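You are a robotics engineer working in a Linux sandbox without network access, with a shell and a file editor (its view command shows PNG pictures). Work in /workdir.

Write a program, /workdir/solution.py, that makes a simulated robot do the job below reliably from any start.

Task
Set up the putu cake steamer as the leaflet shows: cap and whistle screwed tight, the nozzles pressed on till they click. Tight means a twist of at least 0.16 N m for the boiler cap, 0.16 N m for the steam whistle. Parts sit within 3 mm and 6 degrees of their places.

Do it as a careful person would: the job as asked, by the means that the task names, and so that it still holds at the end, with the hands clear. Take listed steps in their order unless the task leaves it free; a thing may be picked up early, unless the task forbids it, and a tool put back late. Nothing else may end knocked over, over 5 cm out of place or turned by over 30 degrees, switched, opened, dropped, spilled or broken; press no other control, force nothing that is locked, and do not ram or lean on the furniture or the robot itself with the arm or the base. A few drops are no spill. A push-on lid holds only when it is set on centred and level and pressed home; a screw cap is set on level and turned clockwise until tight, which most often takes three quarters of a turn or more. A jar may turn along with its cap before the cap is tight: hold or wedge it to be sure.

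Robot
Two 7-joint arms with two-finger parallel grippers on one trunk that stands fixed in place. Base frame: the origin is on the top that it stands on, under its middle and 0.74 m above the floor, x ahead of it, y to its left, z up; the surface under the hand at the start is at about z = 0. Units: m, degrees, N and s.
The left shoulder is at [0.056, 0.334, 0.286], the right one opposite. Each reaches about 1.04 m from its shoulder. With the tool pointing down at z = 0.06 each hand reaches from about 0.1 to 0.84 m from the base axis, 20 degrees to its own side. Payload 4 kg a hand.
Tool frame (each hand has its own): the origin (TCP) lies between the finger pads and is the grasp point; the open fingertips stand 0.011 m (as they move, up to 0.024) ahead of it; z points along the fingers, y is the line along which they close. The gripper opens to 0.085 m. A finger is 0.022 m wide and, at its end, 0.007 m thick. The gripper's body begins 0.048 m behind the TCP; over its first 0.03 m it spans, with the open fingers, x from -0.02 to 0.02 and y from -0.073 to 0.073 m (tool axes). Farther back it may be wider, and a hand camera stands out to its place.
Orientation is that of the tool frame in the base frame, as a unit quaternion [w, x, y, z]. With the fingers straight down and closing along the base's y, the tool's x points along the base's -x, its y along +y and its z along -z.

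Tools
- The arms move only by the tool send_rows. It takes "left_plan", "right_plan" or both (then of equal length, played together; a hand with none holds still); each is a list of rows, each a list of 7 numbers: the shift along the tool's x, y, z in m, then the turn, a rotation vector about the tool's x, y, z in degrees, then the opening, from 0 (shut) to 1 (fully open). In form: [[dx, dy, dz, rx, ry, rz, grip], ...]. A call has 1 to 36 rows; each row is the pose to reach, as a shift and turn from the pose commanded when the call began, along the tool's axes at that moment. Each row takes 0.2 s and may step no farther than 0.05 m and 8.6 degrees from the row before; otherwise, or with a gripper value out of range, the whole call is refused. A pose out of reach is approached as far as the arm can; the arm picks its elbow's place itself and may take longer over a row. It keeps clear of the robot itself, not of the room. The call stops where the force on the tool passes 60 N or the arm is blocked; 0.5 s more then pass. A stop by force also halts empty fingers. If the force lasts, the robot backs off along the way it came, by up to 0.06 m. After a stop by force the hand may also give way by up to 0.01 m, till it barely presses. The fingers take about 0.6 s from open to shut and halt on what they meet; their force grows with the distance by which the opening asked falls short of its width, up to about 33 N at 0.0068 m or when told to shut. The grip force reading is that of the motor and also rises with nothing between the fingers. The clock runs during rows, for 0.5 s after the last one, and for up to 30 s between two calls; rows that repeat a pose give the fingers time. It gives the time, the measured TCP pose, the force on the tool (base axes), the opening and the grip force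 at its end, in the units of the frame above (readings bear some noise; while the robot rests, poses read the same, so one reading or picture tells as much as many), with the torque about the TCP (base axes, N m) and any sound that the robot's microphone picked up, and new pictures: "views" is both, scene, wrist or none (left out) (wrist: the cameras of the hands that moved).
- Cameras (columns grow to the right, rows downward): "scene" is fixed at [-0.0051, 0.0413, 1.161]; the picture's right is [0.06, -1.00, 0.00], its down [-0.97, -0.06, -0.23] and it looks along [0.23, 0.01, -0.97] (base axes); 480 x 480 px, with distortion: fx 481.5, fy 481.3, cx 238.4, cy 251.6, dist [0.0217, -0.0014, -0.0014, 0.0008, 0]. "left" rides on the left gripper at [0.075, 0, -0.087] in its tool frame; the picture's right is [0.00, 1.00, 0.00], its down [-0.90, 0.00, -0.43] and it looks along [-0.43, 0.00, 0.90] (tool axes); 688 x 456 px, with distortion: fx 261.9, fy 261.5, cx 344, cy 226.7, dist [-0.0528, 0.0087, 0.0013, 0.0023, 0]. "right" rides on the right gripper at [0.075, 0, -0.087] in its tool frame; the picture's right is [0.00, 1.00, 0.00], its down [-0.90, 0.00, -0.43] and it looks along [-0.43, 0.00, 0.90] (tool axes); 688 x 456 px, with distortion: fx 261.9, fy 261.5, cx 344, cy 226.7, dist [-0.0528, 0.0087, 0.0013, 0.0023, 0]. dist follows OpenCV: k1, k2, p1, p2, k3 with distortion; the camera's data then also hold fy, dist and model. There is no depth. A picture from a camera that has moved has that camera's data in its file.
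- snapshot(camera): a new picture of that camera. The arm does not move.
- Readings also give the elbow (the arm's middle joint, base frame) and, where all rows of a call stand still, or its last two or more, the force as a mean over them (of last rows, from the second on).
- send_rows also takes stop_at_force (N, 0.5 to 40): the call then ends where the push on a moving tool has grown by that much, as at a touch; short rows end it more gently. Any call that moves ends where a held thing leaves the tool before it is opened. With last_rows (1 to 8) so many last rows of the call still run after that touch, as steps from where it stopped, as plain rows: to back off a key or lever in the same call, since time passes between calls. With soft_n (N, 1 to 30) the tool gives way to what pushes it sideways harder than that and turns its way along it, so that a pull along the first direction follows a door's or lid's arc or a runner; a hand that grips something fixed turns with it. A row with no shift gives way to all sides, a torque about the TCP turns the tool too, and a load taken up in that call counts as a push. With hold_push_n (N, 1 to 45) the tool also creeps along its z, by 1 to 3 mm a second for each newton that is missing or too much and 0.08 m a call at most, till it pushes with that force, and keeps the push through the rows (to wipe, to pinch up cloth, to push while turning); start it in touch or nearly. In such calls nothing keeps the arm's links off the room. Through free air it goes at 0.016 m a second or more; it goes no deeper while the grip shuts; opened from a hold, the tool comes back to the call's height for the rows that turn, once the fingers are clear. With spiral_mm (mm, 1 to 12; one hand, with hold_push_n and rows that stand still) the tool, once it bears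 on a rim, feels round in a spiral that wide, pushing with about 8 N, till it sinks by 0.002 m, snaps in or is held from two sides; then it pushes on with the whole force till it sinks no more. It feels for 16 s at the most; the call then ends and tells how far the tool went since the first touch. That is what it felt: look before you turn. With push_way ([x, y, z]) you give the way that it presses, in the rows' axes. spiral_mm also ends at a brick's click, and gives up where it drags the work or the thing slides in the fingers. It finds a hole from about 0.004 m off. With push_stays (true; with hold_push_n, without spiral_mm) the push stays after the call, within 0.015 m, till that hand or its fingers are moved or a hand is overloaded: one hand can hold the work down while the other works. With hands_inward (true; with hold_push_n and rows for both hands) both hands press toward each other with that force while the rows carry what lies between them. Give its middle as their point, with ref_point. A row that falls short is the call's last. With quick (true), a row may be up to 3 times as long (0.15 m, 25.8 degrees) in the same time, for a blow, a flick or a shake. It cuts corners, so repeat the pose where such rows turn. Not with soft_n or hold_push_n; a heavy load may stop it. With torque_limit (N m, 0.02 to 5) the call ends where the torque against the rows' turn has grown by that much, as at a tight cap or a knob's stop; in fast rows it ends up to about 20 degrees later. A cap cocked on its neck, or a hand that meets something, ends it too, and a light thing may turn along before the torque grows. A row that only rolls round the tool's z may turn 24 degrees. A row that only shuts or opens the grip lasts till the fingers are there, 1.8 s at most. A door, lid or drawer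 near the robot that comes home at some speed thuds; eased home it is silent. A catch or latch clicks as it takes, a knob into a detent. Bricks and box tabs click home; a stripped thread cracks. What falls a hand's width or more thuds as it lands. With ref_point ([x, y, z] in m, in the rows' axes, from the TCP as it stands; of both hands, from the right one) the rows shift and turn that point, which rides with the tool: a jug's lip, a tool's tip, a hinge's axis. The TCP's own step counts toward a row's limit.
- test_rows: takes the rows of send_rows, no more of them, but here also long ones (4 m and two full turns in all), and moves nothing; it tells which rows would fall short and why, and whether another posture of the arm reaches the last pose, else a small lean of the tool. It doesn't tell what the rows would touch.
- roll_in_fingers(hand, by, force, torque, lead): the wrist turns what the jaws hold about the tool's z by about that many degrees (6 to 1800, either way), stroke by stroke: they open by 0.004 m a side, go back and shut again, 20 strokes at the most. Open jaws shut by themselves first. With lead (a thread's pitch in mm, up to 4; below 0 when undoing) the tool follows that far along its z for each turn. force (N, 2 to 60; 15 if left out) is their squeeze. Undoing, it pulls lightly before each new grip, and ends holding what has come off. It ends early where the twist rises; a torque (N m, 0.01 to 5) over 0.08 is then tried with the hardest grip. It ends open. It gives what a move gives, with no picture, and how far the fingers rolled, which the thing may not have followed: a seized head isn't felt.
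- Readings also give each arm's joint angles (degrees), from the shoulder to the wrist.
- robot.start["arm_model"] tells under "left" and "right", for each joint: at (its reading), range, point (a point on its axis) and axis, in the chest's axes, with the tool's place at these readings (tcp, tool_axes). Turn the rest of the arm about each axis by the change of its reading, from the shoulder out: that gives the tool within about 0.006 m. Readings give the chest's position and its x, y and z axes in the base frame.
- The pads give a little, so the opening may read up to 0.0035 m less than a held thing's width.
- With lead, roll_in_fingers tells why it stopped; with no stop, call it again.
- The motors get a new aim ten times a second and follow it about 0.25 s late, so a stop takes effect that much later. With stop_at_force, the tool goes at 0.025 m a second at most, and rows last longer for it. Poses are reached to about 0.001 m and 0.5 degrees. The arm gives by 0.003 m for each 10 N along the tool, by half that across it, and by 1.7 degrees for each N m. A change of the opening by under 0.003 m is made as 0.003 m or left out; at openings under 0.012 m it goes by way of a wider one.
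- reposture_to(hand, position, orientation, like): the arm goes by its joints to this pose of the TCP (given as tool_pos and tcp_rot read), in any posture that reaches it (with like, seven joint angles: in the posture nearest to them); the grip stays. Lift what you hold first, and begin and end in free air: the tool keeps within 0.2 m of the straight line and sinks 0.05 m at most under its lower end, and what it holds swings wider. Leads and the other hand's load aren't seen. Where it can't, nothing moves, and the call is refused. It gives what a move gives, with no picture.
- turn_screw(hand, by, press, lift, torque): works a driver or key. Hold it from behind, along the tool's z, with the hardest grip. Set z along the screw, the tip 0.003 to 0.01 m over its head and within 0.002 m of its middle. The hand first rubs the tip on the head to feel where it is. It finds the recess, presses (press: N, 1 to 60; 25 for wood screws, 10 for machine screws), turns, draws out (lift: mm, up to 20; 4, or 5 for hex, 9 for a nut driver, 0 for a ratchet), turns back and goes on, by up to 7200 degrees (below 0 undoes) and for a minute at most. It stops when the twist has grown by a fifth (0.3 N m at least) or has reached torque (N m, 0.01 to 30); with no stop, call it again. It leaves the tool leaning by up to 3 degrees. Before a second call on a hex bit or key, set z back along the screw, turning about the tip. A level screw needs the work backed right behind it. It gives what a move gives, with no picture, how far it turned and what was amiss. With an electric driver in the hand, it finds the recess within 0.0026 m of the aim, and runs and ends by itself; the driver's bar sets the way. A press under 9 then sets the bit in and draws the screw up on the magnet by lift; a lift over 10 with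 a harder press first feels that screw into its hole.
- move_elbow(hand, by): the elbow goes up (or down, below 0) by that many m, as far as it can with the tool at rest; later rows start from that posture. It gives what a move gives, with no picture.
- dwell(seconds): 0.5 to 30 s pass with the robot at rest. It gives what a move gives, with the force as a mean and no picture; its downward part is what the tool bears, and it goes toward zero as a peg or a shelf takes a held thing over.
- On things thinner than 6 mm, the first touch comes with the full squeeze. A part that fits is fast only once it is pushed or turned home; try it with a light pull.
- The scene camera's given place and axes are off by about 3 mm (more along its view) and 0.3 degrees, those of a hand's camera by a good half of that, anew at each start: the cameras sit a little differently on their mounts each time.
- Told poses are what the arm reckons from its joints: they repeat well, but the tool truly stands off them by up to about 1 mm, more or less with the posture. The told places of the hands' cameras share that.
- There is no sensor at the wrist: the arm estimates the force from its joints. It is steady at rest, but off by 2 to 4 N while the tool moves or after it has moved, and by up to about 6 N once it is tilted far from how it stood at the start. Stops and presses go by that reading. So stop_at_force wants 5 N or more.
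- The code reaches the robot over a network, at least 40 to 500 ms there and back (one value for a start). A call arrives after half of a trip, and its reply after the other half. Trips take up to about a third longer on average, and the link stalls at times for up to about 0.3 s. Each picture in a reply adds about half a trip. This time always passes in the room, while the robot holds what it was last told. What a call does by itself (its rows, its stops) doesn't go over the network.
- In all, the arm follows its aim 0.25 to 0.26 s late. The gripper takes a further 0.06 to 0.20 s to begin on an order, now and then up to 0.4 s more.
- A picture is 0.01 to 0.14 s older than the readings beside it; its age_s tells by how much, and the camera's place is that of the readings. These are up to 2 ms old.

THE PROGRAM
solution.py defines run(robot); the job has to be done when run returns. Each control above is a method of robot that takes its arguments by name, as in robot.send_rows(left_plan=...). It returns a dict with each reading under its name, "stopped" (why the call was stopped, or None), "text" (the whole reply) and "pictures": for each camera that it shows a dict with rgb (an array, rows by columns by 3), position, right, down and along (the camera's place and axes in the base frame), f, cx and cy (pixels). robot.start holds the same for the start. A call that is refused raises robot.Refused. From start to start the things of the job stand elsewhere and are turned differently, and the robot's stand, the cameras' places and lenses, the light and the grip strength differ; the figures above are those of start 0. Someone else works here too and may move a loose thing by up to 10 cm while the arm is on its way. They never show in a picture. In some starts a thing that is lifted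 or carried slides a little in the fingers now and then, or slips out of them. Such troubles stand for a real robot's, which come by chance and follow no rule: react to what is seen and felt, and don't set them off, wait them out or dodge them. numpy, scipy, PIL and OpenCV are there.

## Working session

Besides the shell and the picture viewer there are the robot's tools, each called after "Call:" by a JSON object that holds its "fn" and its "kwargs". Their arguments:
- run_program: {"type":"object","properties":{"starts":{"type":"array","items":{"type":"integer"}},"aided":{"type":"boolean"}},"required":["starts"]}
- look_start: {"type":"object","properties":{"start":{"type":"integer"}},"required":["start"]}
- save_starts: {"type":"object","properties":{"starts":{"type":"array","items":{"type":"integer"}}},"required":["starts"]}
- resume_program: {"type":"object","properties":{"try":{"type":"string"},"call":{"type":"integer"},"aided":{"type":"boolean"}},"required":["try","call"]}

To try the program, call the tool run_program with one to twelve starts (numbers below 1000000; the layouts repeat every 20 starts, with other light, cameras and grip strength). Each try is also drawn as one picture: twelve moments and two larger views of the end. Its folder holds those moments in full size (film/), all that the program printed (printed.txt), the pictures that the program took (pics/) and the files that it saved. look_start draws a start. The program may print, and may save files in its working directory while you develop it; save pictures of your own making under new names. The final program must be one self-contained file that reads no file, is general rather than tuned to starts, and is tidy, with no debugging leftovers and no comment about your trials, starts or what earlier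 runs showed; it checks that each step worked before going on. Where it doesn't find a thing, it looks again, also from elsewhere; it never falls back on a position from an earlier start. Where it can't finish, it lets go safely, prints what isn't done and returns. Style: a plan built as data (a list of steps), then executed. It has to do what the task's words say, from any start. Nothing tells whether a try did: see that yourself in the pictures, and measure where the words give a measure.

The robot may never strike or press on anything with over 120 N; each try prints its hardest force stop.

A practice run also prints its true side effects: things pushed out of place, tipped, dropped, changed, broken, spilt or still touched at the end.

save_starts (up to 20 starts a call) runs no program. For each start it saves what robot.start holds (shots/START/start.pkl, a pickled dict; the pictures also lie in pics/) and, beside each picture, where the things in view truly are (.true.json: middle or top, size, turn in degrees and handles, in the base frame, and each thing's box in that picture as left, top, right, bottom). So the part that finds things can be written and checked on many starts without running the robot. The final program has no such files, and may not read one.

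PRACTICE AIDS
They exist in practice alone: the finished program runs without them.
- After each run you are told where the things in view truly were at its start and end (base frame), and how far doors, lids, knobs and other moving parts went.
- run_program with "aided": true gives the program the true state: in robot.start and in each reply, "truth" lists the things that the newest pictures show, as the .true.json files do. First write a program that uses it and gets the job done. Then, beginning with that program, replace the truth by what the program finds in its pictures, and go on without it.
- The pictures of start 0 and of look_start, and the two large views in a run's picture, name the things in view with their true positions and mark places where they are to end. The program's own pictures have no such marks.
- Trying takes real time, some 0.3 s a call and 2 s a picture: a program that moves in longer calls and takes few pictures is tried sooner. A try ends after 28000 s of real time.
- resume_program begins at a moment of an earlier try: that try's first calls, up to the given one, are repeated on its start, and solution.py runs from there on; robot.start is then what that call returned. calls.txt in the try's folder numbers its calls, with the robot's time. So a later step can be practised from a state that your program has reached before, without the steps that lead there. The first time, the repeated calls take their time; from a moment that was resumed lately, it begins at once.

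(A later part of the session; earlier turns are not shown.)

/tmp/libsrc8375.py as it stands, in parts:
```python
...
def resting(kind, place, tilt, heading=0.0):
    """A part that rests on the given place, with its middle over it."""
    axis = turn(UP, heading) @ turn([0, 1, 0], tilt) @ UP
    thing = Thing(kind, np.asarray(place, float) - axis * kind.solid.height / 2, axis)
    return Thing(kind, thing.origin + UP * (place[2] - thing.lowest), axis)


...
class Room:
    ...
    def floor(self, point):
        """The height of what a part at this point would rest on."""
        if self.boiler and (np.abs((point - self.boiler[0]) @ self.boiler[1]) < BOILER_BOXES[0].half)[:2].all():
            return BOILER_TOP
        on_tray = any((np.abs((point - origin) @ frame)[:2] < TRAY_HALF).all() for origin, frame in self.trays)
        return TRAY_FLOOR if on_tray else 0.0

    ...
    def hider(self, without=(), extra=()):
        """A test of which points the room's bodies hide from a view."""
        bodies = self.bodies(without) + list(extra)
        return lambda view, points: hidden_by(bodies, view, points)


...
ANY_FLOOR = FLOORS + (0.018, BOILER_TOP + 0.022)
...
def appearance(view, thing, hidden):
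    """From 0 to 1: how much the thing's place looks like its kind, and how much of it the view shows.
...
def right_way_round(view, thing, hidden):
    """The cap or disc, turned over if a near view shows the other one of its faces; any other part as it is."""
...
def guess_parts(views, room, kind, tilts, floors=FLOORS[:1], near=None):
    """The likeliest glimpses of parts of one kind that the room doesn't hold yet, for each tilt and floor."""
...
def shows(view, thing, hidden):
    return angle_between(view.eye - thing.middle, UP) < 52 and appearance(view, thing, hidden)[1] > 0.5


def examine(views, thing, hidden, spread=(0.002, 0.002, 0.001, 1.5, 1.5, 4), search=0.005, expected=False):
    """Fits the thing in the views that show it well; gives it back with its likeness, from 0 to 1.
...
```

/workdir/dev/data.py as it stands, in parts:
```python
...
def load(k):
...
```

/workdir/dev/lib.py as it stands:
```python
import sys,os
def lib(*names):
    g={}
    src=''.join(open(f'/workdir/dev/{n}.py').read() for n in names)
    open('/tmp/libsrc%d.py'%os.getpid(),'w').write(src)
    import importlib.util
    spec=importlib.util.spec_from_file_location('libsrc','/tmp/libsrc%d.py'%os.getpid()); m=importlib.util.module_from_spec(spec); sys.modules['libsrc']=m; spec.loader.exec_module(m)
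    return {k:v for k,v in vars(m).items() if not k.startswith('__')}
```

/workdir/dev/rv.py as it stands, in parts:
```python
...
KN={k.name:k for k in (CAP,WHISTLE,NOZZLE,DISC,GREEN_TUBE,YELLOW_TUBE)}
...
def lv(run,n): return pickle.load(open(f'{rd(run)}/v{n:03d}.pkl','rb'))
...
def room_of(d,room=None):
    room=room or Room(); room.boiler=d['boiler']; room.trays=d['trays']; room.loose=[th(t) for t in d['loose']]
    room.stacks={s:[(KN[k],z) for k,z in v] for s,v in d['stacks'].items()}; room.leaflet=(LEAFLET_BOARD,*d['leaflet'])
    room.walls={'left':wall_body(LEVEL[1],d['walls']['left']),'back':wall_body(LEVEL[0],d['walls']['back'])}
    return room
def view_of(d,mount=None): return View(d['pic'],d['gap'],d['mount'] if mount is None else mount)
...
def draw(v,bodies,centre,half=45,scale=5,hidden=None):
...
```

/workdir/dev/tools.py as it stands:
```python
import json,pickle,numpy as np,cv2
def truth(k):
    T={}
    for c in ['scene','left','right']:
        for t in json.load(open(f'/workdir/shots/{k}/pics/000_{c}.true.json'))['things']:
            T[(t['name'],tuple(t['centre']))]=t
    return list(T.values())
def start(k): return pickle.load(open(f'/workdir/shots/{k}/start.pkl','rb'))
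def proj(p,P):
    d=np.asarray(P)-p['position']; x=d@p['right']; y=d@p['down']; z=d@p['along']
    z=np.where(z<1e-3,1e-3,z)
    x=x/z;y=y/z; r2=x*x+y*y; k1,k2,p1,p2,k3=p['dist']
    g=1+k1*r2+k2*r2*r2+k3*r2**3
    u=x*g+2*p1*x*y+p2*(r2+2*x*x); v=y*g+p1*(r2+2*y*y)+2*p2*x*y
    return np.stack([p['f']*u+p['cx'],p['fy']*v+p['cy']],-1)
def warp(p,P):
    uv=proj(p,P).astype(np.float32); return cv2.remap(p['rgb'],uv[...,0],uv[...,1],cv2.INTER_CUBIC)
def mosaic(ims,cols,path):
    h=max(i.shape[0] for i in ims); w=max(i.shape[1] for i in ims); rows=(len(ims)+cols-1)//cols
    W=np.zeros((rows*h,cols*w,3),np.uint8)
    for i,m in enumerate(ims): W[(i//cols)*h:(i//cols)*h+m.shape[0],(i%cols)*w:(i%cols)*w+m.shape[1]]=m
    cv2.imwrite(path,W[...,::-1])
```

View /tmp/a.png

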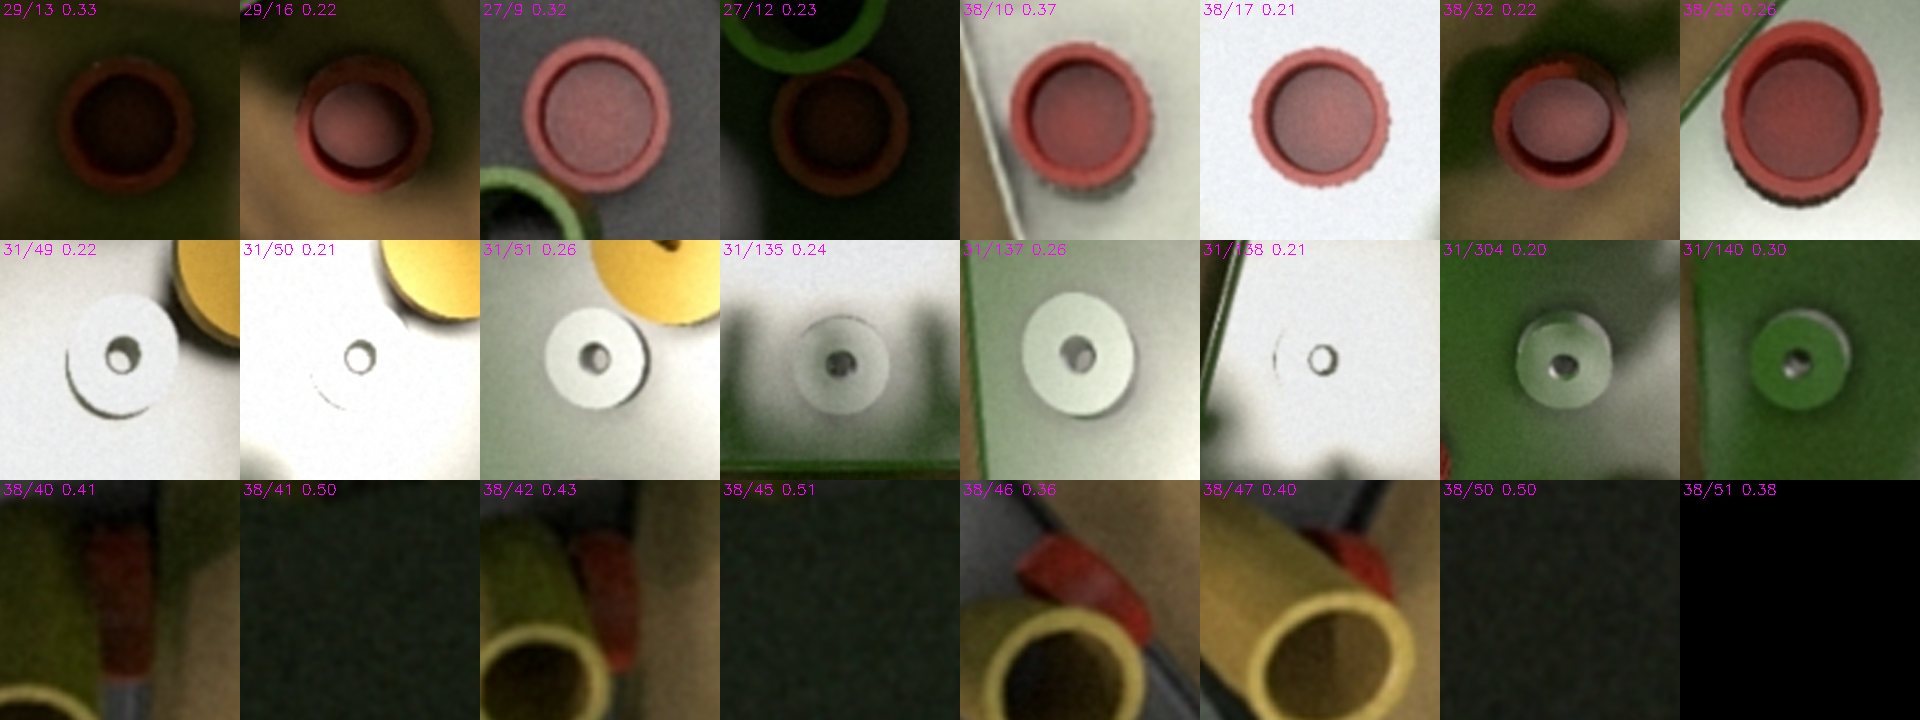

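```bash
cd /workdir/runs && awk '$1>389 && $1<450' 028_start38/log.txt | cut -c1-230 | grep -v "examine" | head -40; awk '$1>1451' 028_start31/log.txt | grep -v "^ *[0-9.]* #[0-9]*     " | grep -v "examine\|boiler \[\| look \|confirm False" | cut -c1-200 | head -40
```

```text
 389.4 #158     repo r  [0.3782, -0.0283, 0.2332] F [-0.8, -1.4, -1.1] g 0.0612 q [-3, 35, -19, 102, -45, 70, 131] 
 389.4 #159 look 38 right
 389.4 #159 way right cost 15.0 yaw -60 lean 55 [0.3788, -0.0246, 0.1387]  boiler cap o=[373.2, -14.8, 131.5] a=[0.0, -0.0, -1.0] TRUE err=[1.2, 0.2, 0.2] tilt=180 yaw=90.0 cpu 1.6
 392.3 #160     send r  [0.3786, -0.0248, 0.2334] F [0.5, -1.1, -1.8] g 0.0612 q [-2, 35, -19, 102, -45, 69, 131] 
 397.1 #161     send r {'stop_at_force': 8} [0.3789, -0.0246, 0.1385] F [-1.8, -0.5, -1.0] g 0.0612 q [-2, 46, -20, 105, -46, 59, 140] 
 398.8 #162     send r  [0.3791, -0.0246, 0.1386] F [-1.8, -0.6, -0.7] g 0.0428 q [-2, 46, -20, 105, -46, 59, 140] 
 398.8 #163 look 39 right
 401.8 #164     send r  [0.379, -0.0247, 0.2337] F [-1.8, 0.0, -3.0] g 0.0428 q [-3, 36, -20, 101, -44, 70, 130] 
 401.8 #164 took boiler cap o=[0.8, -0.0, 13.5] a=[-0.818, -0.0, 0.576]
 401.8 #164 way right cost 11.7 yaw -90 lean -35 [0.3723, -0.0024, 0.1478] shelf   cpu 1.4
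 405.7 #165     repo r  [0.3487, -0.0935, 0.2384] F [0.2, 1.5, -2.8] g 0.0428 q [20, 19, -8, 100, -14, 70, 99] 
 407.3 #166     repo r  [0.3692, -0.1303, 0.2831] F [0.4, -0.7, -1.5] g 0.0428 q [31, 10, -2, 100, 0, 70, 85] 
 409.1 #167     repo r  [0.383, -0.0825, 0.2424] F [1.6, -1.4, -0.2] g 0.0428 q [49, 26, 10, 87, 3, 80, 65] 
 409.1 #167 INJECT carry boiler cap [0.383, -0.0825, 0.2424]
 410.3 #168     send r  [0.3831, -0.0823, 0.2424] F [1.6, -1.1, -0.1] g 0.0508 q [49, 26, 10, 87, 3, 80, 65] 
 411.5 #169     send r  [0.3831, -0.0823, 0.2424] F [1.6, -1.5, 0.2] g 0.0 q [49, 26, 10, 87, 3, 80, 65] 
 411.5 #169 FAIL put the boiler cap slipped out of the fingers
 412.9 #170     send r  [0.3831, -0.0823, 0.2424] F [1.5, -1.3, 0.1] g 0.0609 q [49, 26, 10, 87, 3, 80, 65] 
 413.9 #171     send r  [0.3824, -0.0826, 0.2628] F [1.6, -1.7, -1.4] g 0.0609 q [49, 25, 10, 84, 3, 84, 65] 
 415.1 #172     send r  [0.3824, -0.0826, 0.2627] F [1.7, -1.5, -1.3] g 0.0848 q [49, 25, 10, 84, 3, 84, 65] 
 417.2 #173     repo r  [0.4127, -0.1542, 0.2328] F [0.7, -0.8, -1.1] g 0.0848 q [19, 14, -1, 105, -9, 58, 74] 
 417.2 #174 look 40 right
 417.2 #174 confirm False 1 refuted []
 419.1 #175     repo r  [0.3452, -0.0787, 0.2661] F [1.1, -0.4, -0.8] g 0.0848 q [27, 9, -2, 107, -17, 61, 84] 
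 419.1 #176 look 41 right
 419.1 #176 confirm False 1 refuted []
 421.3 #177     repo r  [0.3525, -0.2349, 0.3037] F [1.2, -0.4, -0.8] g 0.0848 q [17, 0, 7, 108, -8, 71, 83] 
 421.3 #178 look 42 right
 421.3 #178 confirm False 1 refuted []
 422.9 #179     send l  [0.2158, 0.3285, 0.3879] F [-1.4, -0.3, -0.7] g 0.0852 q [0, -22, 0, 108, 0, 94, 26] 
 425.2 #180     repo l  [0.3259, 0.3239, 0.2835] F [-1.3, -1.3, 0.0] g 0.0852 q [-4, -8, 2, 119, -6, 64, 54] 
 425.2 #181 look 43 left
 425.2 #181 confirm False 1 refuted []
 427.7 #182     repo l  [0.224, 0.3302, 0.2534] F [-1.8, -0.4, 0.7] g 0.0852 q [15, -20, 20, 132, -1, 65, 80] 
 427.7 #183 look 44 left
 427.7 #183 confirm False 1 refuted []
 430.3 #184     repo r  [0.3428, -0.0671, 0.2762] F [0.0, -0.2, -2.2] g 0.0848 q [27, 9, -4, 105, -16, 63, 81] 
 430.3 #185 look 45 right
 430.3 #185 confirm False 1 refuted []
 433.9 #186     repo r  [0.3262, -0.3235, 0.2736] F [1.5, -2.4, -1.9] g 0.0848 q [-4, -7, 2, 120, -7, 62, 54] 
1451.5 #603 way left cost 13.5 yaw 84 lean 40 [0.391, 0.0915, 0.1436]  sieve disc o=[390.1, 82.8, 131.4] a=[0.038, 0.383, -0.923] TRUE err=[0.3, -1.1, 5.3] tilt=180 yaw=-70.0 cpu 2.4
1468.5 #609 INJECT lift sieve disc [0.3913, 0.0917, 0.2383]
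1471.7 #611 FAIL take the sieve disc slipped out of the fingers
1486.1 #622 confirm True 2 refuted []
1486.1 #622 FIND sieve disc ('sieve disc o=[391.0, 85.2, 120.3] a=[-0.054, 0.374, 0.926]', 22, 'TRUE err=[-0.3, 0.3, 4.4] tilt=180 yaw=-78.0') cpu 4
1486.1 #622 way left cost 1.6 yaw 60 lean 0 [0.3907, 0.0869, 0.1449]  sieve disc o=[391.0, 85.2, 120.3] a=[-0.054, 0.374, 0.926] TRUE err=[-0.3, 0.3, 4.4] tilt=180 yaw=-78.0 cpu 1.3
1493.7 #625 way left cost 2.6 yaw 165 lean -14 [0.2678, 0.3041, 0.0307]  sieve disc o=[268.3, 303.9, 3.8] a=[-0.001, 0.001, 1.0] TRUE err=[-30.7, 126.0, -132.7] tilt=0 yaw=103.0 cpu 0.8
1746.6 #729 FIND sieve disc False cpu 121
1864.5 #791 confirm True 18 refuted [[0.389, 0.087, 0.12], [0.271, -0.032, 0.121], [0.262, -0.375, 0.009], [0.198, 0.255, 0.01], [0.292, 0.102, 0.152], [0.298, 0.17, 0.151], [0.29, 0.058, 0.153]]
1864.5 #791 FIND sieve disc ('sieve disc o=[391.9, 86.1, 120.4] a=[-0.368, 0.106, 0.924]', 22, 'TRUE err=[-1.1, -0.3, 4.5] tilt=180 yaw=-78.0') cpu 39
1864.5 #791 way left cost 2.0 yaw 60 lean 0 [0.3902, 0.0866, 0.145]  sieve disc o=[391.9, 86.1, 120.4] a=[-0.368, 0.106, 0.924] TRUE err=[-1.1, -0.3, 4.5] tilt=180 yaw=-78.0 cpu 1.3
1874.9 #795 way right cost 14.4 yaw -16 lean 40 [0.3964, 0.0848, 0.1428]  sieve disc o=[388.0, 87.2, 130.6] a=[0.367, -0.103, -0.924] TRUE err=[-1.0, -0.4, 4.6] tilt=180 yaw=-78.0 cpu 3.9
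1903.0 #809 confirm True 2 refuted []
1903.0 #809 FIND sieve disc ('sieve disc o=[390.7, 85.5, 120.4] a=[-0.06, 0.371, 0.927]', 22, 'TRUE err=[-0.6, 0.6, 4.5] tilt=180 yaw=-78.0') cpu 3
1903.0 #809 way left cost 1.5 yaw 75 lean 0 [0.3904, 0.0872, 0.145]  sieve disc o=[390.7, 85.5, 120.4] a=[-0.06, 0.371, 0.927] TRUE err=[-0.6, 0.6, 4.5] tilt=180 yaw=-78.0 cpu 1.4
1996.7 #863 confirm True 16 refuted [[0.184, -0.124, 0.01], [0.39, 0.087, 0.12], [0.323, 0.114, 0.148], [0.322, 0.046, 0.152]]
1996.7 #863 FIND sieve disc ('sieve disc o=[390.8, 85.7, 121.2] a=[-0.31, 0.21, 0.927]', 22, 'TRUE err=[-1.9, -0.1, 5.3] tilt=180 yaw=-78.0') cpu 28
1996.7 #863 way left cost 1.8 yaw 105 lean 0 [0.3894, 0.0867, 0.1458]  sieve disc o=[390.8, 85.7, 121.2] a=[-0.31, 0.21, 0.927] TRUE err=[-1.9, -0.1, 5.3] tilt=180 yaw=-78.0 cpu 1.4
2017.4 #871 took sieve disc o=[1.3, -0.0, 24.6] a=[-0.294, 0.0, -0.956]
2017.4 #871 way left cost 1.0 yaw 105 lean -17 [0.2993, -0.0146, 0.1605]    cpu 0.1
2021.7 #875 aim offset [0.0589, -0.0672, 0.0]  TRUE err=[0.4, -1.8, 5.8] tilt=163 yaw=-89.0
2021.7 #875 way left cost 0.2 yaw 105 lean -17 [0.2993, -0.0151, 0.1609]    cpu 0.1
2030.8 #880 FAIL put the sieve disc on the stub 4 did not go home
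2030.8 #880 way left cost 8.0 yaw 120 lean -17 [0.3732, 0.0781, 0.1389] shelf   cpu 1.4
2033.9 #882 aim offset [0.0665, 0.1338, 0.0] UNSURE TRUE err=[0.6, -0.8, 5.4] tilt=164 yaw=-75.0
2033.9 #882 way left cost 7.3 yaw 120 lean -17 [0.3735, 0.079, 0.1385] shelf   cpu 1.5
2046.0 #887 way left cost 2.0 yaw 135 lean -14 [0.3702, 0.0845, 0.1415]  sieve disc o=[370.5, 84.2, 114.6] a=[-0.0, 0.0, 1.0] TRUE err=[0.5, -2.8, -0.9] tilt=180 yaw=-74.0 cpu 1.2
2049.6 #890 way left cost 17.9 yaw 75 lean 55 [0.3725, 0.099, 0.139]  sieve disc o=[369.0, 86.1, 126.0] a=[-0.0, -0.0, -1.0] TRUE err=[-1.0, -0.9, -0.5] tilt=180 yaw=-74.0 cpu 2.0
2049.6 #890 way left cost 24.7 yaw 120 lean 0 [0.369, 0.0781, 0.15]  sieve disc o=[369.0, 86.1, 126.0] a=[-0.0, -0.0, -1.0] TRUE err=[-1.0, -0.9, -0.5] tilt=180 yaw=-74.0 cpu 28.8
2097.6 #896 took sieve disc o=[-2.9, 0.0, 18.3] a=[-0.822, 0.0, 0.569]
2097.6 #896 way left cost 12.5 yaw 180 lean -35 [0.3888, 0.0842, 0.1429] shelf   cpu 1.8
2107.3 #897 INJECT carry sieve disc [0.371, 0.0846, 0.2255]
2109.8 #899 FAIL put the sieve disc slipped out of the fingers
2120.8 #908 confirm True 3 refuted []
2120.8 #908 FIND sieve disc ('sieve disc o=[374.1, 73.5, 114.4] a=[-0.015, -0.031, 0.999]', 2, 'TRUE err=[-1.0, -0.7, -1.1] tilt=0 yaw=132.0') cpu 3
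2120.8 #908 way left cost 2.0 yaw 75 lean 0 [0.374, 0.0733, 0.1393]  sieve disc o=[374.1, 73.5, 114.4] a=[-0.015, -0.031, 0.999] TRUE err=[-1.0, -0.7, -1.1] tilt=0 yaw=132.0 cpu 1.3
2128.0 #911 way left cost 1.0 yaw 75 lean 0 [0.3755, 0.0738, 0.14]  sieve disc o=[375.5, 73.8, 115.0] a=[0.0, -0.0, 1.0] TRUE err=[0.5, -0.2, -0.5] tilt=0 yaw=132.0 cpu 1.3
2140.7 #916 took sieve disc o=[0.1, 0.0, 25.0] a=[0.003, 0.0, -1.0]
2140.7 #916 way left cost 0.7 yaw 60 lean 0 [0.2985, -0.0085, 0.1616]    cpu 0.1
2143.3 #919 aim offset [-0.1713, -0.1338, 0.0]  TRUE err=[0.4, 0.0, -0.4] tilt=0 yaw=116.0
```

```bash
cd /workdir/dev && export OMP_NUM_THREADS=1 && cat > t_inv3.py <<'E'
"""Likeness of flat inverted parts at their true places, view by view."""
from rv import *
import sys
cases=pickle.load(open('/tmp/inv.pkl','rb'))
seen={}
for run,n,name,c,tilt,dist in cases:
    if tilt<170 or dist>0.4: continue
    key=(run,tuple(np.round(c,2))); seen[key]=seen.get(key,0)+1
    if seen[key]>(4 if 'cap' in name else 16): continue
    d=lv(run,n); room=room_of(d); v=view_of(d); kind=KN[name]
    room.loose=[t for t in room.loose if np.linalg.norm(t.middle-c)>0.035 or t.kind is not kind]
    hid=room.hider(); out=[]
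    if not shows(v,resting(kind,[*c[:2],room.floor(c)],180),hid): continue
    for tl in (180,0):
        t,l=examine([v],resting(kind,[*c[:2],room.floor(c)],tl),hid); a=appearance(v,t,hid)[0]
        out.append(f'{tl}: sup {l/max(a,1e-3):.2f} app {a:.2f} err {np.round((t.middle-c)*1000,1)} way {right_way_round(v,t,hid).tilt:.0f}')
    g=guess_parts([v],room,kind,kind.any_tilt,[f for f in ANY_FLOOR if abs(f-c[2])<0.03],c)
    r=[examine([v],x,hid) for x in g]; r.sort(key=lambda x:-x[1])
    print(run[-2:],n,name[-4:],f'{dist:.2f}',' | '.join(out),'| best',[(round(x.tilt),round(float(l),2)) for x,l in r[:2]],flush=True)
E
python t_inv3.py
```

```text
29 13  cap 0.33 180: sup 0.78 app 0.56 err [-0.2 -2.2  0.5] way 179 | 0: sup 0.51 app 0.52 err [-0.5 -2.3  0.6] way 0 | best [(23, 0.41), (0, 0.26)]
29 14  cap 0.32 180: sup 0.85 app 0.39 err [-0.4 -1.9  0.3] way 180 | 0: sup 0.48 app 0.40 err [-0.1 -2.   0.5] way 0 | best [(23, 0.28), (0, 0.19)]
29 15  cap 0.37 180: sup 0.75 app 1.00 err [-0.1 -2.6  0.3] way 179 | 0: sup 0.53 app 1.00 err [-0.  -2.8  0.3] way 0 | best [(22, 0.56), (0, 0.53)]
29 16  cap 0.22 180: sup 0.37 app 0.87 err [4.8 0.6 0.3] way 180 | 0: sup 0.32 app 0.83 err [5.6 2.1 0.1] way 180 | best [(0, 0.33), (23, 0.31)]
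27 8  cap 0.35 180: sup 0.88 app 1.00 err [-1.3 -0.5  0.2] way 180 | 0: sup 0.58 app 1.00 err [-1.3 -0.6  0.8] way 1 | best [(0, 0.59), (45, 0.59)]
27 9  cap 0.32 180: sup 0.95 app 1.00 err [-0.9  0.1  0.4] way 179 | 0: sup 0.59 app 1.00 err [-0.9  0.1  0.8] way 0 | best [(44, 0.61), (22, 0.61)]
27 10  cap 0.37 180: sup 0.78 app 1.00 err [-0.4 -0.6  0.5] way 179 | 0: sup 0.60 app 0.98 err [-0.  -1.6  0.3] way 0 | best [(45, 0.6), (0, 0.59)]
27 11  cap 0.22 180: sup 0.63 app 0.86 err [-0.5 -0.8  0.5] way 179 | 0: sup 0.40 app 0.87 err [-0.2 -1.3  0.6] way 180 | best [(22, 0.35), (0, 0.35)]
27 14  cap 0.32 180: sup 0.97 app 1.00 err [-1.2  0.2  0.3] way 180 | 0: sup 0.58 app 1.00 err [-1.1 -0.   0.8] way 0 | best [(44, 0.62), (22, 0.61)]
27 15  cap 0.32 180: sup 0.95 app 1.00 err [-1.1 -0.3  0.5] way 179 | 0: sup 0.54 app 1.00 err [-1.  -0.5  0.7] way 0 | best [(44, 0.66), (22, 0.62)]
27 16  cap 0.37 180: sup 0.80 app 1.00 err [-0.5 -0.5  0.6] way 179 | 0: sup 0.57 app 1.00 err [-0.6 -0.9  0.6] way 0 | best [(45, 0.68), (22, 0.67)]
27 17  cap 0.23 180: sup 0.70 app 0.26 err [-0.3  0.8  1.1] way 179 | 0: sup 0.42 app 0.24 err [-0.5  1.   1.1] way 180 | best [(90, 0.12), (67, 0.11)]
31 49 disc 0.22 180: sup 0.46 app 1.00 err [-0.1 -0.1 -0.5] way 180 | 0: sup 0.30 app 1.00 err [-0.2 -0.2 -0.4] way 180 | best [(1, 0.39), (23, 0.31)]
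31 50 disc 0.21 180: sup 0.00 app 0.00 err [-0.3 -0.6 -0.5] way 180 | 0: sup 0.00 app 0.00 err [ 1.  -1.3 -0.5] way 180 | best [(0, 0.27), (23, 0.23)]
31 51 disc 0.26 180: sup 0.76 app 1.00 err [ 0.  -0.5 -0.4] way 180 | 0: sup 0.38 app 1.00 err [-0.2 -0.4 -0.5] way 180 | best [(0, 0.58), (23, 0.46)]
31 52 disc 0.26 180: sup 0.76 app 1.00 err [-0.3 -0.1 -0.5] way 180 | 0: sup 0.39 app 1.00 err [ 0.1 -0.3 -0.4] way 180 | best [(0, 0.58), (22, 0.45)]
31 53 disc 0.28 180: sup 0.70 app 0.32 err [-0.1 -0.1 -0.5] way 180 | 0: sup 0.00 app 0.00 err [-0.1 -1.4 -0.5] way 180 | best [(0, 0.33), (68, 0.18)]
31 55 disc 0.22 180: sup 0.75 app 1.00 err [-0.3 -0.3 -0.6] way 180 | 0: sup 0.37 app 1.00 err [-0.4 -0.7 -0.4] way 180 | best [(1, 0.58), (22, 0.43)]
31 56 disc 0.30 180: sup 0.75 app 1.00 err [-0.8 -0.4 -0.6] way 180 | 0: sup 0.38 app 1.00 err [-1.8 -0.3 -0.6] way 0 | best [(23, 0.42), (22, 0.3)]
31 57 disc 0.29 180: sup 0.68 app 1.00 err [-0.5 -0.1 -0.3] way 179 | 0: sup 0.43 app 1.00 err [-1.5  0.8 -0.4] way 180 | best [(0, 0.64), (0, 0.43)]
31 58 disc 0.29 180: sup 0.73 app 1.00 err [ 1.2 -0.  -0.4] way 180 | 0: sup 0.36 app 1.00 err [ 0.  -0.6 -0.6] way 180 | best [(22, 0.44), (45, 0.42)]
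31 67 disc 0.21 180: sup 0.37 app 0.14 err [-0.3 -0.4 -0.5] way 180 | 0: sup 0.00 app 0.00 err [ 0.3  0.9 -0.5] way 180 | best [(0, 0.3), (23, 0.2)]
31 68 disc 0.26 180: sup 0.77 app 1.00 err [-0.2 -0.2 -0.5] way 180 | 0: sup 0.39 app 1.00 err [-0.   0.1 -0.5] way 180 | best [(0, 0.58), (22, 0.44)]
31 69 disc 0.30 180: sup 0.53 app 1.00 err [-0.2  0.2 -0.5] way 180 | 0: sup 0.36 app 1.00 err [ 1.   1.5 -0.4] way 180 | best [(0, 0.51), (45, 0.38)]
31 135 disc 0.24 180: sup 0.33 app 1.00 err [ 0.7  0.1 -0.4] way 180 | 0: sup 0.32 app 1.00 err [ 0.6  1.7 -0.4] way 180 | best [(22, 0.42), (0, 0.39)]
31 136 disc 0.21 180: sup 0.00 app 0.00 err [ 0.  -0.7 -0.5] way 180 | 0: sup 0.00 app 0.00 err [ 0.6  0.5 -0.5] way 180 | best [(22, 0.16), (45, 0.14)]
31 137 disc 0.26 180: sup 0.75 app 1.00 err [-0.8 -0.2 -0.5] way 180 | 0: sup 0.34 app 1.00 err [-1.1 -0.2 -0.5] way 180 | best [(0, 0.55), (22, 0.42)]
31 138 disc 0.21 180: sup 0.00 app 0.00 err [-0.9 -0.6 -0.5] way 180 | 0: sup 0.00 app 0.00 err [ 0.1 -0.1 -0.5] way 180 | best [(68, 0.29), (45, 0.15)]
31 139 disc 0.26 180: sup 0.72 app 1.00 err [-0.8 -0.1 -0.5] way 180 | 0: sup 0.32 app 1.00 err [-0.9  0.  -0.5] way 180 | best [(0, 0.55), (22, 0.45)]
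31 140 disc 0.30 180: sup 0.58 app 1.00 err [-0.6 -0.8 -0.2] way 180 | 0: sup 0.55 app 1.00 err [-0.5 -1.1 -0.5] way 180 | best [(67, 0.01)]
31 143 disc 0.29 180: sup 0.70 app 1.00 err [ 1.2  0.3 -0.4] way 180 | 0: sup 0.37 app 1.00 err [ 0.  -0.4 -0.6] way 180 | best [(23, 0.4), (45, 0.23)]
31 147 disc 0.33 180: sup 0.61 app 1.00 err [-0.5 -0.8 -0.4] way 180 | 0: sup 0.40 app 1.00 err [ 0.9 -1.6 -0.2] way 0 | best [(23, 0.41), (22, 0.35)]
31 150 disc 0.34 180: sup 0.73 app 1.00 err [ 1.4 -0.3 -0.1] way 179 | 0: sup 0.43 app 1.00 err [ 1.  -0.8 -0.7] way 0 | best [(22, 0.44), (0, 0.43)]
31 152 disc 0.22 180: sup 0.76 app 1.00 err [-0.4 -0.3 -0.4] way 180 | 0: sup 0.39 app 1.00 err [-0.9 -1.3 -0.4] way 180 | best [(1, 0.52), (23, 0.42)]
31 153 disc 0.30 180: sup 0.73 app 1.00 err [-0.8 -0.3 -0.4] way 180 | 0: sup 0.34 app 1.00 err [-1.4  0.6 -0.6] way 180 | best [(22, 0.41), (45, 0.17)]
31 154 disc 0.22 180: sup 0.59 app 1.00 err [-0.4 -0.4 -0.3] way 180 | 0: sup 0.00 app 0.00 err [ 0.9  1.1 -0.6] way 180 | best [(22, 0.35), (68, 0.35)]
31 155 disc 0.29 180: sup 0.70 app 1.00 err [-0.4 -0.4 -0.4] way 179 | 0: sup 0.38 app 1.00 err [-1.7 -0.3 -0.6] way 180 | best [(22, 0.45), (67, 0.32)]
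31 156 disc 0.21 180: sup 0.00 app 0.00 err [-0.3 -1.2 -0.5] way 180 | 0: sup 0.00 app 0.00 err [ 1.1  0.4 -0.5] way 180 | best [(68, 0.27), (0, 0.16)]
31 304 disc 0.20 180: sup 0.60 app 1.00 err [-0.9 -1.  -0.3] way 179 | 0: sup 0.35 app 1.00 err [-1.8 -1.  -0.5] way 180 | best [(22, 0.41), (23, 0.3)]
36 8  cap 0.32 180: sup 0.93 app 1.00 err [-0.9 -0.5  0.4] way 179 | 0: sup 0.67 app 1.00 err [-1.  -0.4  0.4] way 0 | best [(0, 0.67), (45, 0.66)]
36 9  cap 0.32 180: sup 0.97 app 1.00 err [-0.7 -0.3  0.3] way 180 | 0: sup 0.67 app 1.00 err [-0.7 -0.2  0.6] way 0 | best [(0, 0.67), (22, 0.62)]
36 10  cap 0.37 180: sup 0.79 app 1.00 err [-0.4 -0.1  0.3] way 179 | 0: sup 0.61 app 1.00 err [ 0.3 -1.3  0.4] way 0 | best [(0, 0.61), (45, 0.59)]
36 11  cap 0.22 180: sup 0.81 app 0.96 err [-0.1 -1.   0.2] way 180 | 0: sup 0.48 app 0.97 err [-0.3 -0.8  1.4] way 180 | best [(0, 0.45), (22, 0.44)]
36 13  cap 0.32 180: sup 0.86 app 1.00 err [ 0.1 -0.1  0.2] way 180 | 0: sup 0.57 app 1.00 err [-0.2 -0.4  0.3] way 0 | best [(23, 0.62), (0, 0.57)]
36 14  cap 0.32 180: sup 0.91 app 1.00 err [-0.3  0.5  0.3] way 180 | 0: sup 0.62 app 1.00 err [-0.4  0.5  0.5] way 0 | best [(0, 0.62), (23, 0.62)]
36 15  cap 0.37 180: sup 0.76 app 1.00 err [-0.2  0.4  0.2] way 180 | 0: sup 0.50 app 1.00 err [-2.5  2.5  0.2] way 0 | best [(45, 0.57), (23, 0.56)]
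36 16  cap 0.22 180: sup 0.82 app 0.97 err [ 0.2 -0.5  0.3] way 180 | 0: sup 0.50 app 0.98 err [ 0.2 -0.4  1. ] way 179 | best [(1, 0.48), (22, 0.44)]
38 8  cap 0.32 180: sup 0.83 app 1.00 err [-0.7 -0.1  0.2] way 180 | 0: sup 0.58 app 1.00 err [-0.8  0.2  0.1] way 0 | best [(0, 0.58), (45, 0.58)]
38 9  cap 0.32 180: sup 0.88 app 1.00 err [-0.7 -0.2  0.2] way 180 | 0: sup 0.60 app 1.00 err [-0.8 -0.2  0.3] way 0 | best [(0, 0.6), (22, 0.57)]
38 10  cap 0.37 180: sup 0.60 app 0.93 err [-1.   4.1  0.2] way 180 | 0: sup 0.48 app 0.93 err [-1.9  3.7  0.3] way 0 | best [(22, 0.58), (45, 0.51)]
38 11  cap 0.22 180: sup 0.83 app 1.00 err [-0.1  0.1  0.3] way 179 | 0: sup 0.53 app 1.00 err [-0.1  0.1  0.8] way 180 | best [(0, 0.53), (22, 0.51)]
38 15  cap 0.24 180: sup 0.68 app 0.48 err [-0.3 -0.1  0.3] way 180 | 0: sup 0.41 app 0.53 err [-0.4 -0.4  0.6] way 180 | best [(0, 0.22), (45, 0.21)]
38 16  cap 0.21 180: sup 0.78 app 0.99 err [0.6 0.7 0.9] way 180 | 0: sup 0.47 app 0.97 err [1.3 1.1 0.5] way 179 | best [(1, 0.45), (45, 0.43)]
38 17  cap 0.21 180: sup 0.89 app 0.95 err [0.8 0.5 0.3] way 180 | 0: sup 0.55 app 0.95 err [0.8 0.5 0.7] way 180 | best [(0, 0.52), (22, 0.42)]
38 18  cap 0.26 180: sup 0.86 app 1.00 err [-0.4  0.1  0.3] way 180 | 0: sup 0.59 app 1.00 err [-0.3 -0.1  0.4] way 180 | best [(0, 0.59), (22, 0.52)]
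38 23  cap 0.17 180: sup 0.81 app 0.94 err [-0.5 -0.2  0.5] way 179 | 0: sup 0.52 app 0.98 err [-0.2 -0.1  1.6] way 180 | best [(0, 0.51), (23, 0.34)]
38 24  cap 0.21 180: sup 0.96 app 0.95 err [ 1.1 -0.   0.2] way 180 | 0: sup 0.36 app 0.90 err [2.4 1.5 0.2] way 180 | best [(23, 0.5), (0, 0.33)]
38 25  cap 0.21 180: sup 0.88 app 0.95 err [ 1.2 -0.   0.6] way 179 | 0: sup 0.55 app 0.95 err [1.2 0.  1. ] way 180 | best [(0, 0.52), (22, 0.43)]
38 26  cap 0.26 180: sup 0.84 app 1.00 err [-0.  -0.2  0.3] way 180 | 0: sup 0.55 app 1.00 err [ 0.1 -0.3  0.5] way 180 | best [(0, 0.55), (46, 0.46)]
38 29  cap 0.34 180: sup 0.67 app 0.70 err [1.5 0.7 0.3] way 180 | 0: sup 0.47 app 0.70 err [2.  0.9 0.4] way 0 | best [(45, 0.33), (0, 0.32)]
38 30  cap 0.32 180: sup 0.92 app 0.99 err [ 0.9 -0.   0.3] way 180 | 0: sup 0.57 app 0.99 err [ 1.1 -0.   0.6] way 0 | best [(22, 0.59), (44, 0.58)]
38 31  cap 0.37 180: sup 0.75 app 1.00 err [-0.3 -0.2  0.2] way 180 | 0: sup 0.60 app 1.00 err [ 0.4 -1.5  0.3] way 1 | best [(1, 0.6), (45, 0.56)]
38 32  cap 0.22 180: sup 0.64 app 0.98 err [-0.1 -0.1  0.7] way 179 | 0: sup 0.39 app 0.89 err [ 2.7 -2.3  0. ] way 179 | best [(22, 0.38), (45, 0.36)]
38 37  cap 0.21 180: sup 0.69 app 0.33 err [-0.3  0.6  0.3] way 180 | 0: sup 0.41 app 0.24 err [ 0.1 -3.2 -0.1] way 180 | best [(90, 0.14), (68, 0.13)]
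38 38  cap 0.23 180: sup 0.80 app 0.99 err [1.2 0.2 0.3] way 180 | 0: sup 0.53 app 0.98 err [1.4 0.  0.7] way 178 | best [(2, 0.52), (23, 0.45)]
```

```bash
cd /workdir/runs && grep "FIND" 02[78]_start*/log.txt | python3 -c "
import sys,re
for l in sys.stdin:
    m=re.search(r'start(\d+).*#(\d+) FIND (\w+ \w+) .*\', (\d+), \'TRUE err=(\[.*?\]) tilt=(\d+)',l)
    if m:
        a,b=int(m[4]),int(m[6]); e=eval(m[5])
        if abs(a-b)>8 or max(map(abs,e))>3: print(m[1],m[2],m[3],a,b,e)
    else: print(l[:100].strip())
"; grep -c FIND 02[78]_start*/log.txt | tr '\n' ' '; grep -B7 -A1 "FAIL take the fingers missed\|FAIL take something" 028_start36/log.txt | cut -c1-220
```

```text
22 94 steam whistle 99 105 [-1.4, -1.1, -4.3]
29 54 boiler cap 22 180 [-0.6, -2.1, 7.0]
27 34 boiler cap 22 180 [-1.0, -0.4, 7.3]
27 60 boiler cap 22 180 [-1.4, -0.0, 7.5]
028_start31/log.txt: 934.8 #374 FIND sieve disc False cpu 94
31 453 sieve disc 2 180 [-0.9, -0.7, -1.0]
31 476 sieve disc 22 180 [-0.8, -0.8, 4.7]
028_start31/log.txt:1426.6 #591 FIND sieve disc False cpu 107
31 599 sieve disc 23 180 [-1.1, -0.9, 5.3]
31 622 sieve disc 22 180 [-0.3, 0.3, 4.4]
028_start31/log.txt:1746.6 #729 FIND sieve disc False cpu 121
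31 791 sieve disc 22 180 [-1.1, -0.3, 4.5]
31 809 sieve disc 22 180 [-0.6, 0.6, 4.5]
31 863 sieve disc 22 180 [-1.9, -0.1, 5.3]
36 35 boiler cap 21 180 [-0.9, -0.1, 6.3]
36 61 boiler cap 22 180 [-0.2, 0.6, 6.8]
36 124 boiler cap 21 0 [-1.2, 0.7, 7.5]
38 32 boiler cap 22 180 [-0.9, 0.0, 5.8]
38 66 boiler cap 23 180 [0.1, 0.9, 5.0]
38 101 boiler cap 0 180 [1.1, -0.1, 1.0]
38 125 boiler cap 22 180 [0.2, 0.2, 6.5]
028_start38/log.txt: 489.2 #205 FIND boiler cap False cpu 71
028_start38/log.txt: 573.9 #241 FIND boiler cap False cpu 77
027_start22/log.txt:6 027_start24/log.txt:10 027_start26/log.txt:18 027_start29/log.txt:7 027_start33/log.txt:7 027_start36/log.txt:13 028_start23/log.txt:13 028_start24/log.txt:6 028_start27/log.txt:2 028_start31/log.txt:13 028_start36/log.txt:11 028_start38/log.txt:6  263.9 #95   examine steam whistle [0.421, 0.081] 0.46 TRUE err=[-0.3, -0.6, -0.9] tilt=97 yaw=126.0
 263.9 #95   examine steam nozzle [0.27, 0.066] 0.68 TRUE err=[-0.1, -0.4, -2.0] tilt=0 yaw=-102.0
 263.9 #95 way right cost 1.9 yaw -90 lean 0 [0.4727, -0.0229, 0.026]  boiler cap o=[472.7, -22.9, 0.0] a=[0.0, -0.0, 1.0] TRUE err=[-0.3, -0.9, 0.3] tilt=0 yaw=-174.0 cpu 0.3
 266.0 #96     send r  [0.4725, -0.0222, 0.1207] F [0.4, -1.4, -0.3] g 0.0612 q [35, 38, -2, 88, 1, 54, 52] 
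 271.0 #97     send r {'stop_at_force': 8} [0.4734, -0.0233, 0.0312] F [-1.3, 0.2, 1.4] g 0.0612 q [35, 47, -2, 92, 2, 42, 52] {'stopped': "21 (right hand): touch; the commanded pose now lies on the row's line, as far al
 272.5 #98     send r {'stop_at_force': 8} [0.4738, -0.0234, 0.0311] F [0.2, -0.7, 0.9] g 0.0612 q [35, 47, -2, 92, 2, 42, 51] {'stopped': "3 (right hand): touch; the commanded pose now lies on the row's line, as far alo
 274.3 #99     send r  [0.4728, -0.0233, 0.1214] F [-0.9, 0.7, -0.9] g 0.0612 q [35, 38, -3, 88, 2, 54, 51] 
 274.3 #99 FAIL take something is in the way of the boiler cap
 275.8 #100     send r  [0.4728, -0.0233, 0.1212] F [-0.9, 0.8, -1.0] g 0.0853 q [35, 38, -3, 88, 2, 54, 51] 
--
 297.5 #112   examine steam whistle [0.421, 0.081] 0.47 TRUE err=[-0.3, -0.6, -0.9] tilt=97 yaw=126.0
 297.5 #112   examine steam nozzle [0.27, 0.066] 0.66 TRUE err=[-0.1, -0.4, -2.0] tilt=0 yaw=-102.0
 297.5 #112 way right cost 5.9 yaw -90 lean 0 [0.4728, -0.0227, 0.026]  boiler cap o=[472.8, -22.7, 0.0] a=[0.0, -0.0, 1.0] TRUE err=[-0.2, -0.7, 0.3] tilt=0 yaw=-174.0 cpu 0.3
 299.6 #113     send r  [0.4726, -0.0223, 0.1214] F [-0.7, -0.7, -0.4] g 0.0612 q [36, 38, -2, 88, 1, 54, 52] 
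 304.7 #114     send r {'stop_at_force': 8} [0.4727, -0.0228, 0.0312] F [0.1, -0.8, 0.6] g 0.0612 q [36, 47, -2, 92, 2, 42, 52] {'stopped': "21 (right hand): touch; the commanded pose now lies on the row's line, as far a
 306.2 #115     send r {'stop_at_force': 8} [0.4732, -0.023, 0.0311] F [0.7, -0.1, 0.2] g 0.0612 q [36, 47, -2, 92, 2, 42, 51] {'stopped': "3 (right hand): touch; the commanded pose now lies on the row's line, as far alo
 308.0 #116     send r  [0.4727, -0.0232, 0.1212] F [0.2, -1.7, 0.8] g 0.0612 q [35, 38, -3, 88, 2, 54, 51] 
 308.0 #116 FAIL take something is in the way of the boiler cap
 309.5 #117     send r  [0.4728, -0.0231, 0.1212] F [0.1, -1.7, 0.7] g 0.0853 q [35, 38, -2, 88, 2, 54, 51] 
--
1000.3 #343   examine steam nozzle [0.348, 0.397] 0.61 TRUE err=[0.3, -0.8, -1.7] tilt=0 yaw=58.0
1000.3 #343 way left cost 3.1 yaw 135 lean -28 [0.2416, 0.289, 0.0352]  steam nozzle o=[241.0, 289.8, 1.7] a=[-0.016, 0.006, 1.0] TRUE err=[-0.3, -0.1, -2.3] tilt=0 yaw=180.0 cpu 0.7
1002.9 #344     send l  [0.2417, 0.2891, 0.1303] F [-0.5, 0.2, 1.7] g 0.0653 q [24, 23, -3, 127, 11, 58, 9] 
1008.0 #345     send l {'stop_at_force': 8} [0.2414, 0.2887, 0.0358] F [0.5, 0.9, 2.4] g 0.0653 q [26, 38, -1, 131, 15, 39, 4] 
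1009.6 #346     send l  [0.2415, 0.2887, 0.0359] F [0.3, 1.0, 2.5] g 0.0 q [26, 38, -1, 131, 15, 39, 4] 
1011.2 #347     send l  [0.2414, 0.2887, 0.0358] F [0.4, 0.9, 2.5] g 0.0647 q [26, 38, -1, 131, 15, 39, 4] 
1013.0 #348     send l  [0.2409, 0.2888, 0.1305] F [-0.1, -0.2, 0.0] g 0.0647 q [24, 22, -4, 127, 11, 58, 9] 
1013.0 #348 FAIL take the fingers missed the steam nozzle
1014.5 #349     send l  [0.2409, 0.2888, 0.1304] F [-0.1, -0.3, 0.2] g 0.0847 q [24, 22, -4, 127, 11, 58, 9] 
```

```bash
cd /workdir/dev && grep "look" ../runs/028_start36/log.txt | awk '$1>255 && $1<345' | tr '\n' ';'; awk '$1>305 && $1<380' ../runs/028_start36/log.txt | grep "way\|took\|FIND\|stop_at" | cut -c1-200; export OMP_NUM_THREADS=1 && python - <<'E'
from rv import *
ims=[]
for n in (23,24,25,26):
    d=lv('028_start36',n); v=view_of(d)
    ims.append(cv2.resize(draw(v,[],[0.4727,-0.0229,0.01],half=110,scale=2),(440,440)))
cv2.imwrite('/tmp/a.png',np.hstack(ims)[...,::-1])
E
```

```text
 263.9 #95 look 22 right; 277.4 #102 look 23 right; 279.3 #104 look 24 right; 285.7 #107 look 25 left; 297.5 #112 look 26 right; 311.3 #119 look 27 right; 313.1 #121 look 28 right; 319.6 #124 look 29 left; 331.7 #129 look 30 right; 340.9 #133 look 31 right; 306.2 #115     send r {'stop_at_force': 8} [0.4732, -0.023, 0.0311] F [0.7, -0.1, 0.2] g 0.0612 q [36, 47, -2, 92, 2, 42, 51] {'stopped': "3 (right hand): touch; the commanded pose now lies on the ro
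 308.0 #116 FAIL take something is in the way of the boiler cap
 319.6 #124 FIND boiler cap ('boiler cap o=[469.4, -19.5, 7.8] a=[0.291, -0.217, 0.932]', 21, 'TRUE err=[-1.2, 0.7, 7.5] tilt=0 yaw=-174.0') cpu 3
 319.6 #124 way right cost 3.6 yaw -120 lean 0 [0.4717, -0.0212, 0.0332]  boiler cap o=[469.4, -19.5, 7.8] a=[0.291, -0.217, 0.932] TRUE err=[-1.2, 0.7, 7.5] tilt=0 yaw=-174.0 cpu 0.6
 331.7 #129 way right cost 3.3 yaw -120 lean 0 [0.4738, -0.02, 0.0331]  boiler cap o=[471.5, -18.2, 7.6] a=[0.286, -0.218, 0.933] TRUE err=[0.9, 2.0, 7.3] tilt=0 yaw=-174.0 cpu 0.5
 338.9 #131     send r {'stop_at_force': 8} [0.4736, -0.0198, 0.0331] F [-0.8, -0.4, 0.8] g 0.0612 q [36, 47, -1, 91, 1, 42, 22] 
 344.4 #134 took boiler cap o=[0.2, 0.0, 26.3] a=[-0.051, 0.0, -0.999]
 344.4 #134 way right cost 0.9 yaw -90 lean -3 [0.2682, -0.1046, 0.1542]    cpu 0.0
 349.5 #138 way right cost 7.0 yaw -135 lean -3 [0.3434, -0.1228, 0.1414] shelf   cpu 1.1
 354.8 #141 way right cost 6.2 yaw -135 lean -3 [0.3431, -0.1225, 0.1413] shelf   cpu 1.1
 364.3 #144     send r {'stop_at_force': 6} [0.343, -0.1222, 0.1488] F [0.5, 0.1, -0.3] g 0.0423 q [38, 20, 2, 115, 0, 48, 10] {'stopped': "22 (right hand): touch; the commanded pose now lies on the r
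 367.4 #146 way right cost 1.5 yaw -135 lean 0 [0.3422, -0.1234, 0.141]  boiler cap o=[342.2, -123.4, 115.0] a=[-0.0, -0.0, 1.0] TRUE err=[2.2, 1.6, 0.2] tilt=0 yaw=171.0 cpu 0.9
 370.6 #149 way right cost 0.9 yaw -135 lean 0 [0.3404, -0.1249, 0.141]  boiler cap o=[340.4, -124.9, 115.0] a=[-0.0, -0.0, 1.0] TRUE err=[0.4, 0.1, 0.2] tilt=0 yaw=171.0 cpu 1.0
 378.5 #151     send r {'stop_at_force': 8} [0.3406, -0.125, 0.141] F [-0.1, -0.6, -0.2] g 0.06 q [36, 19, 1, 119, -1, 42, 10] 
```

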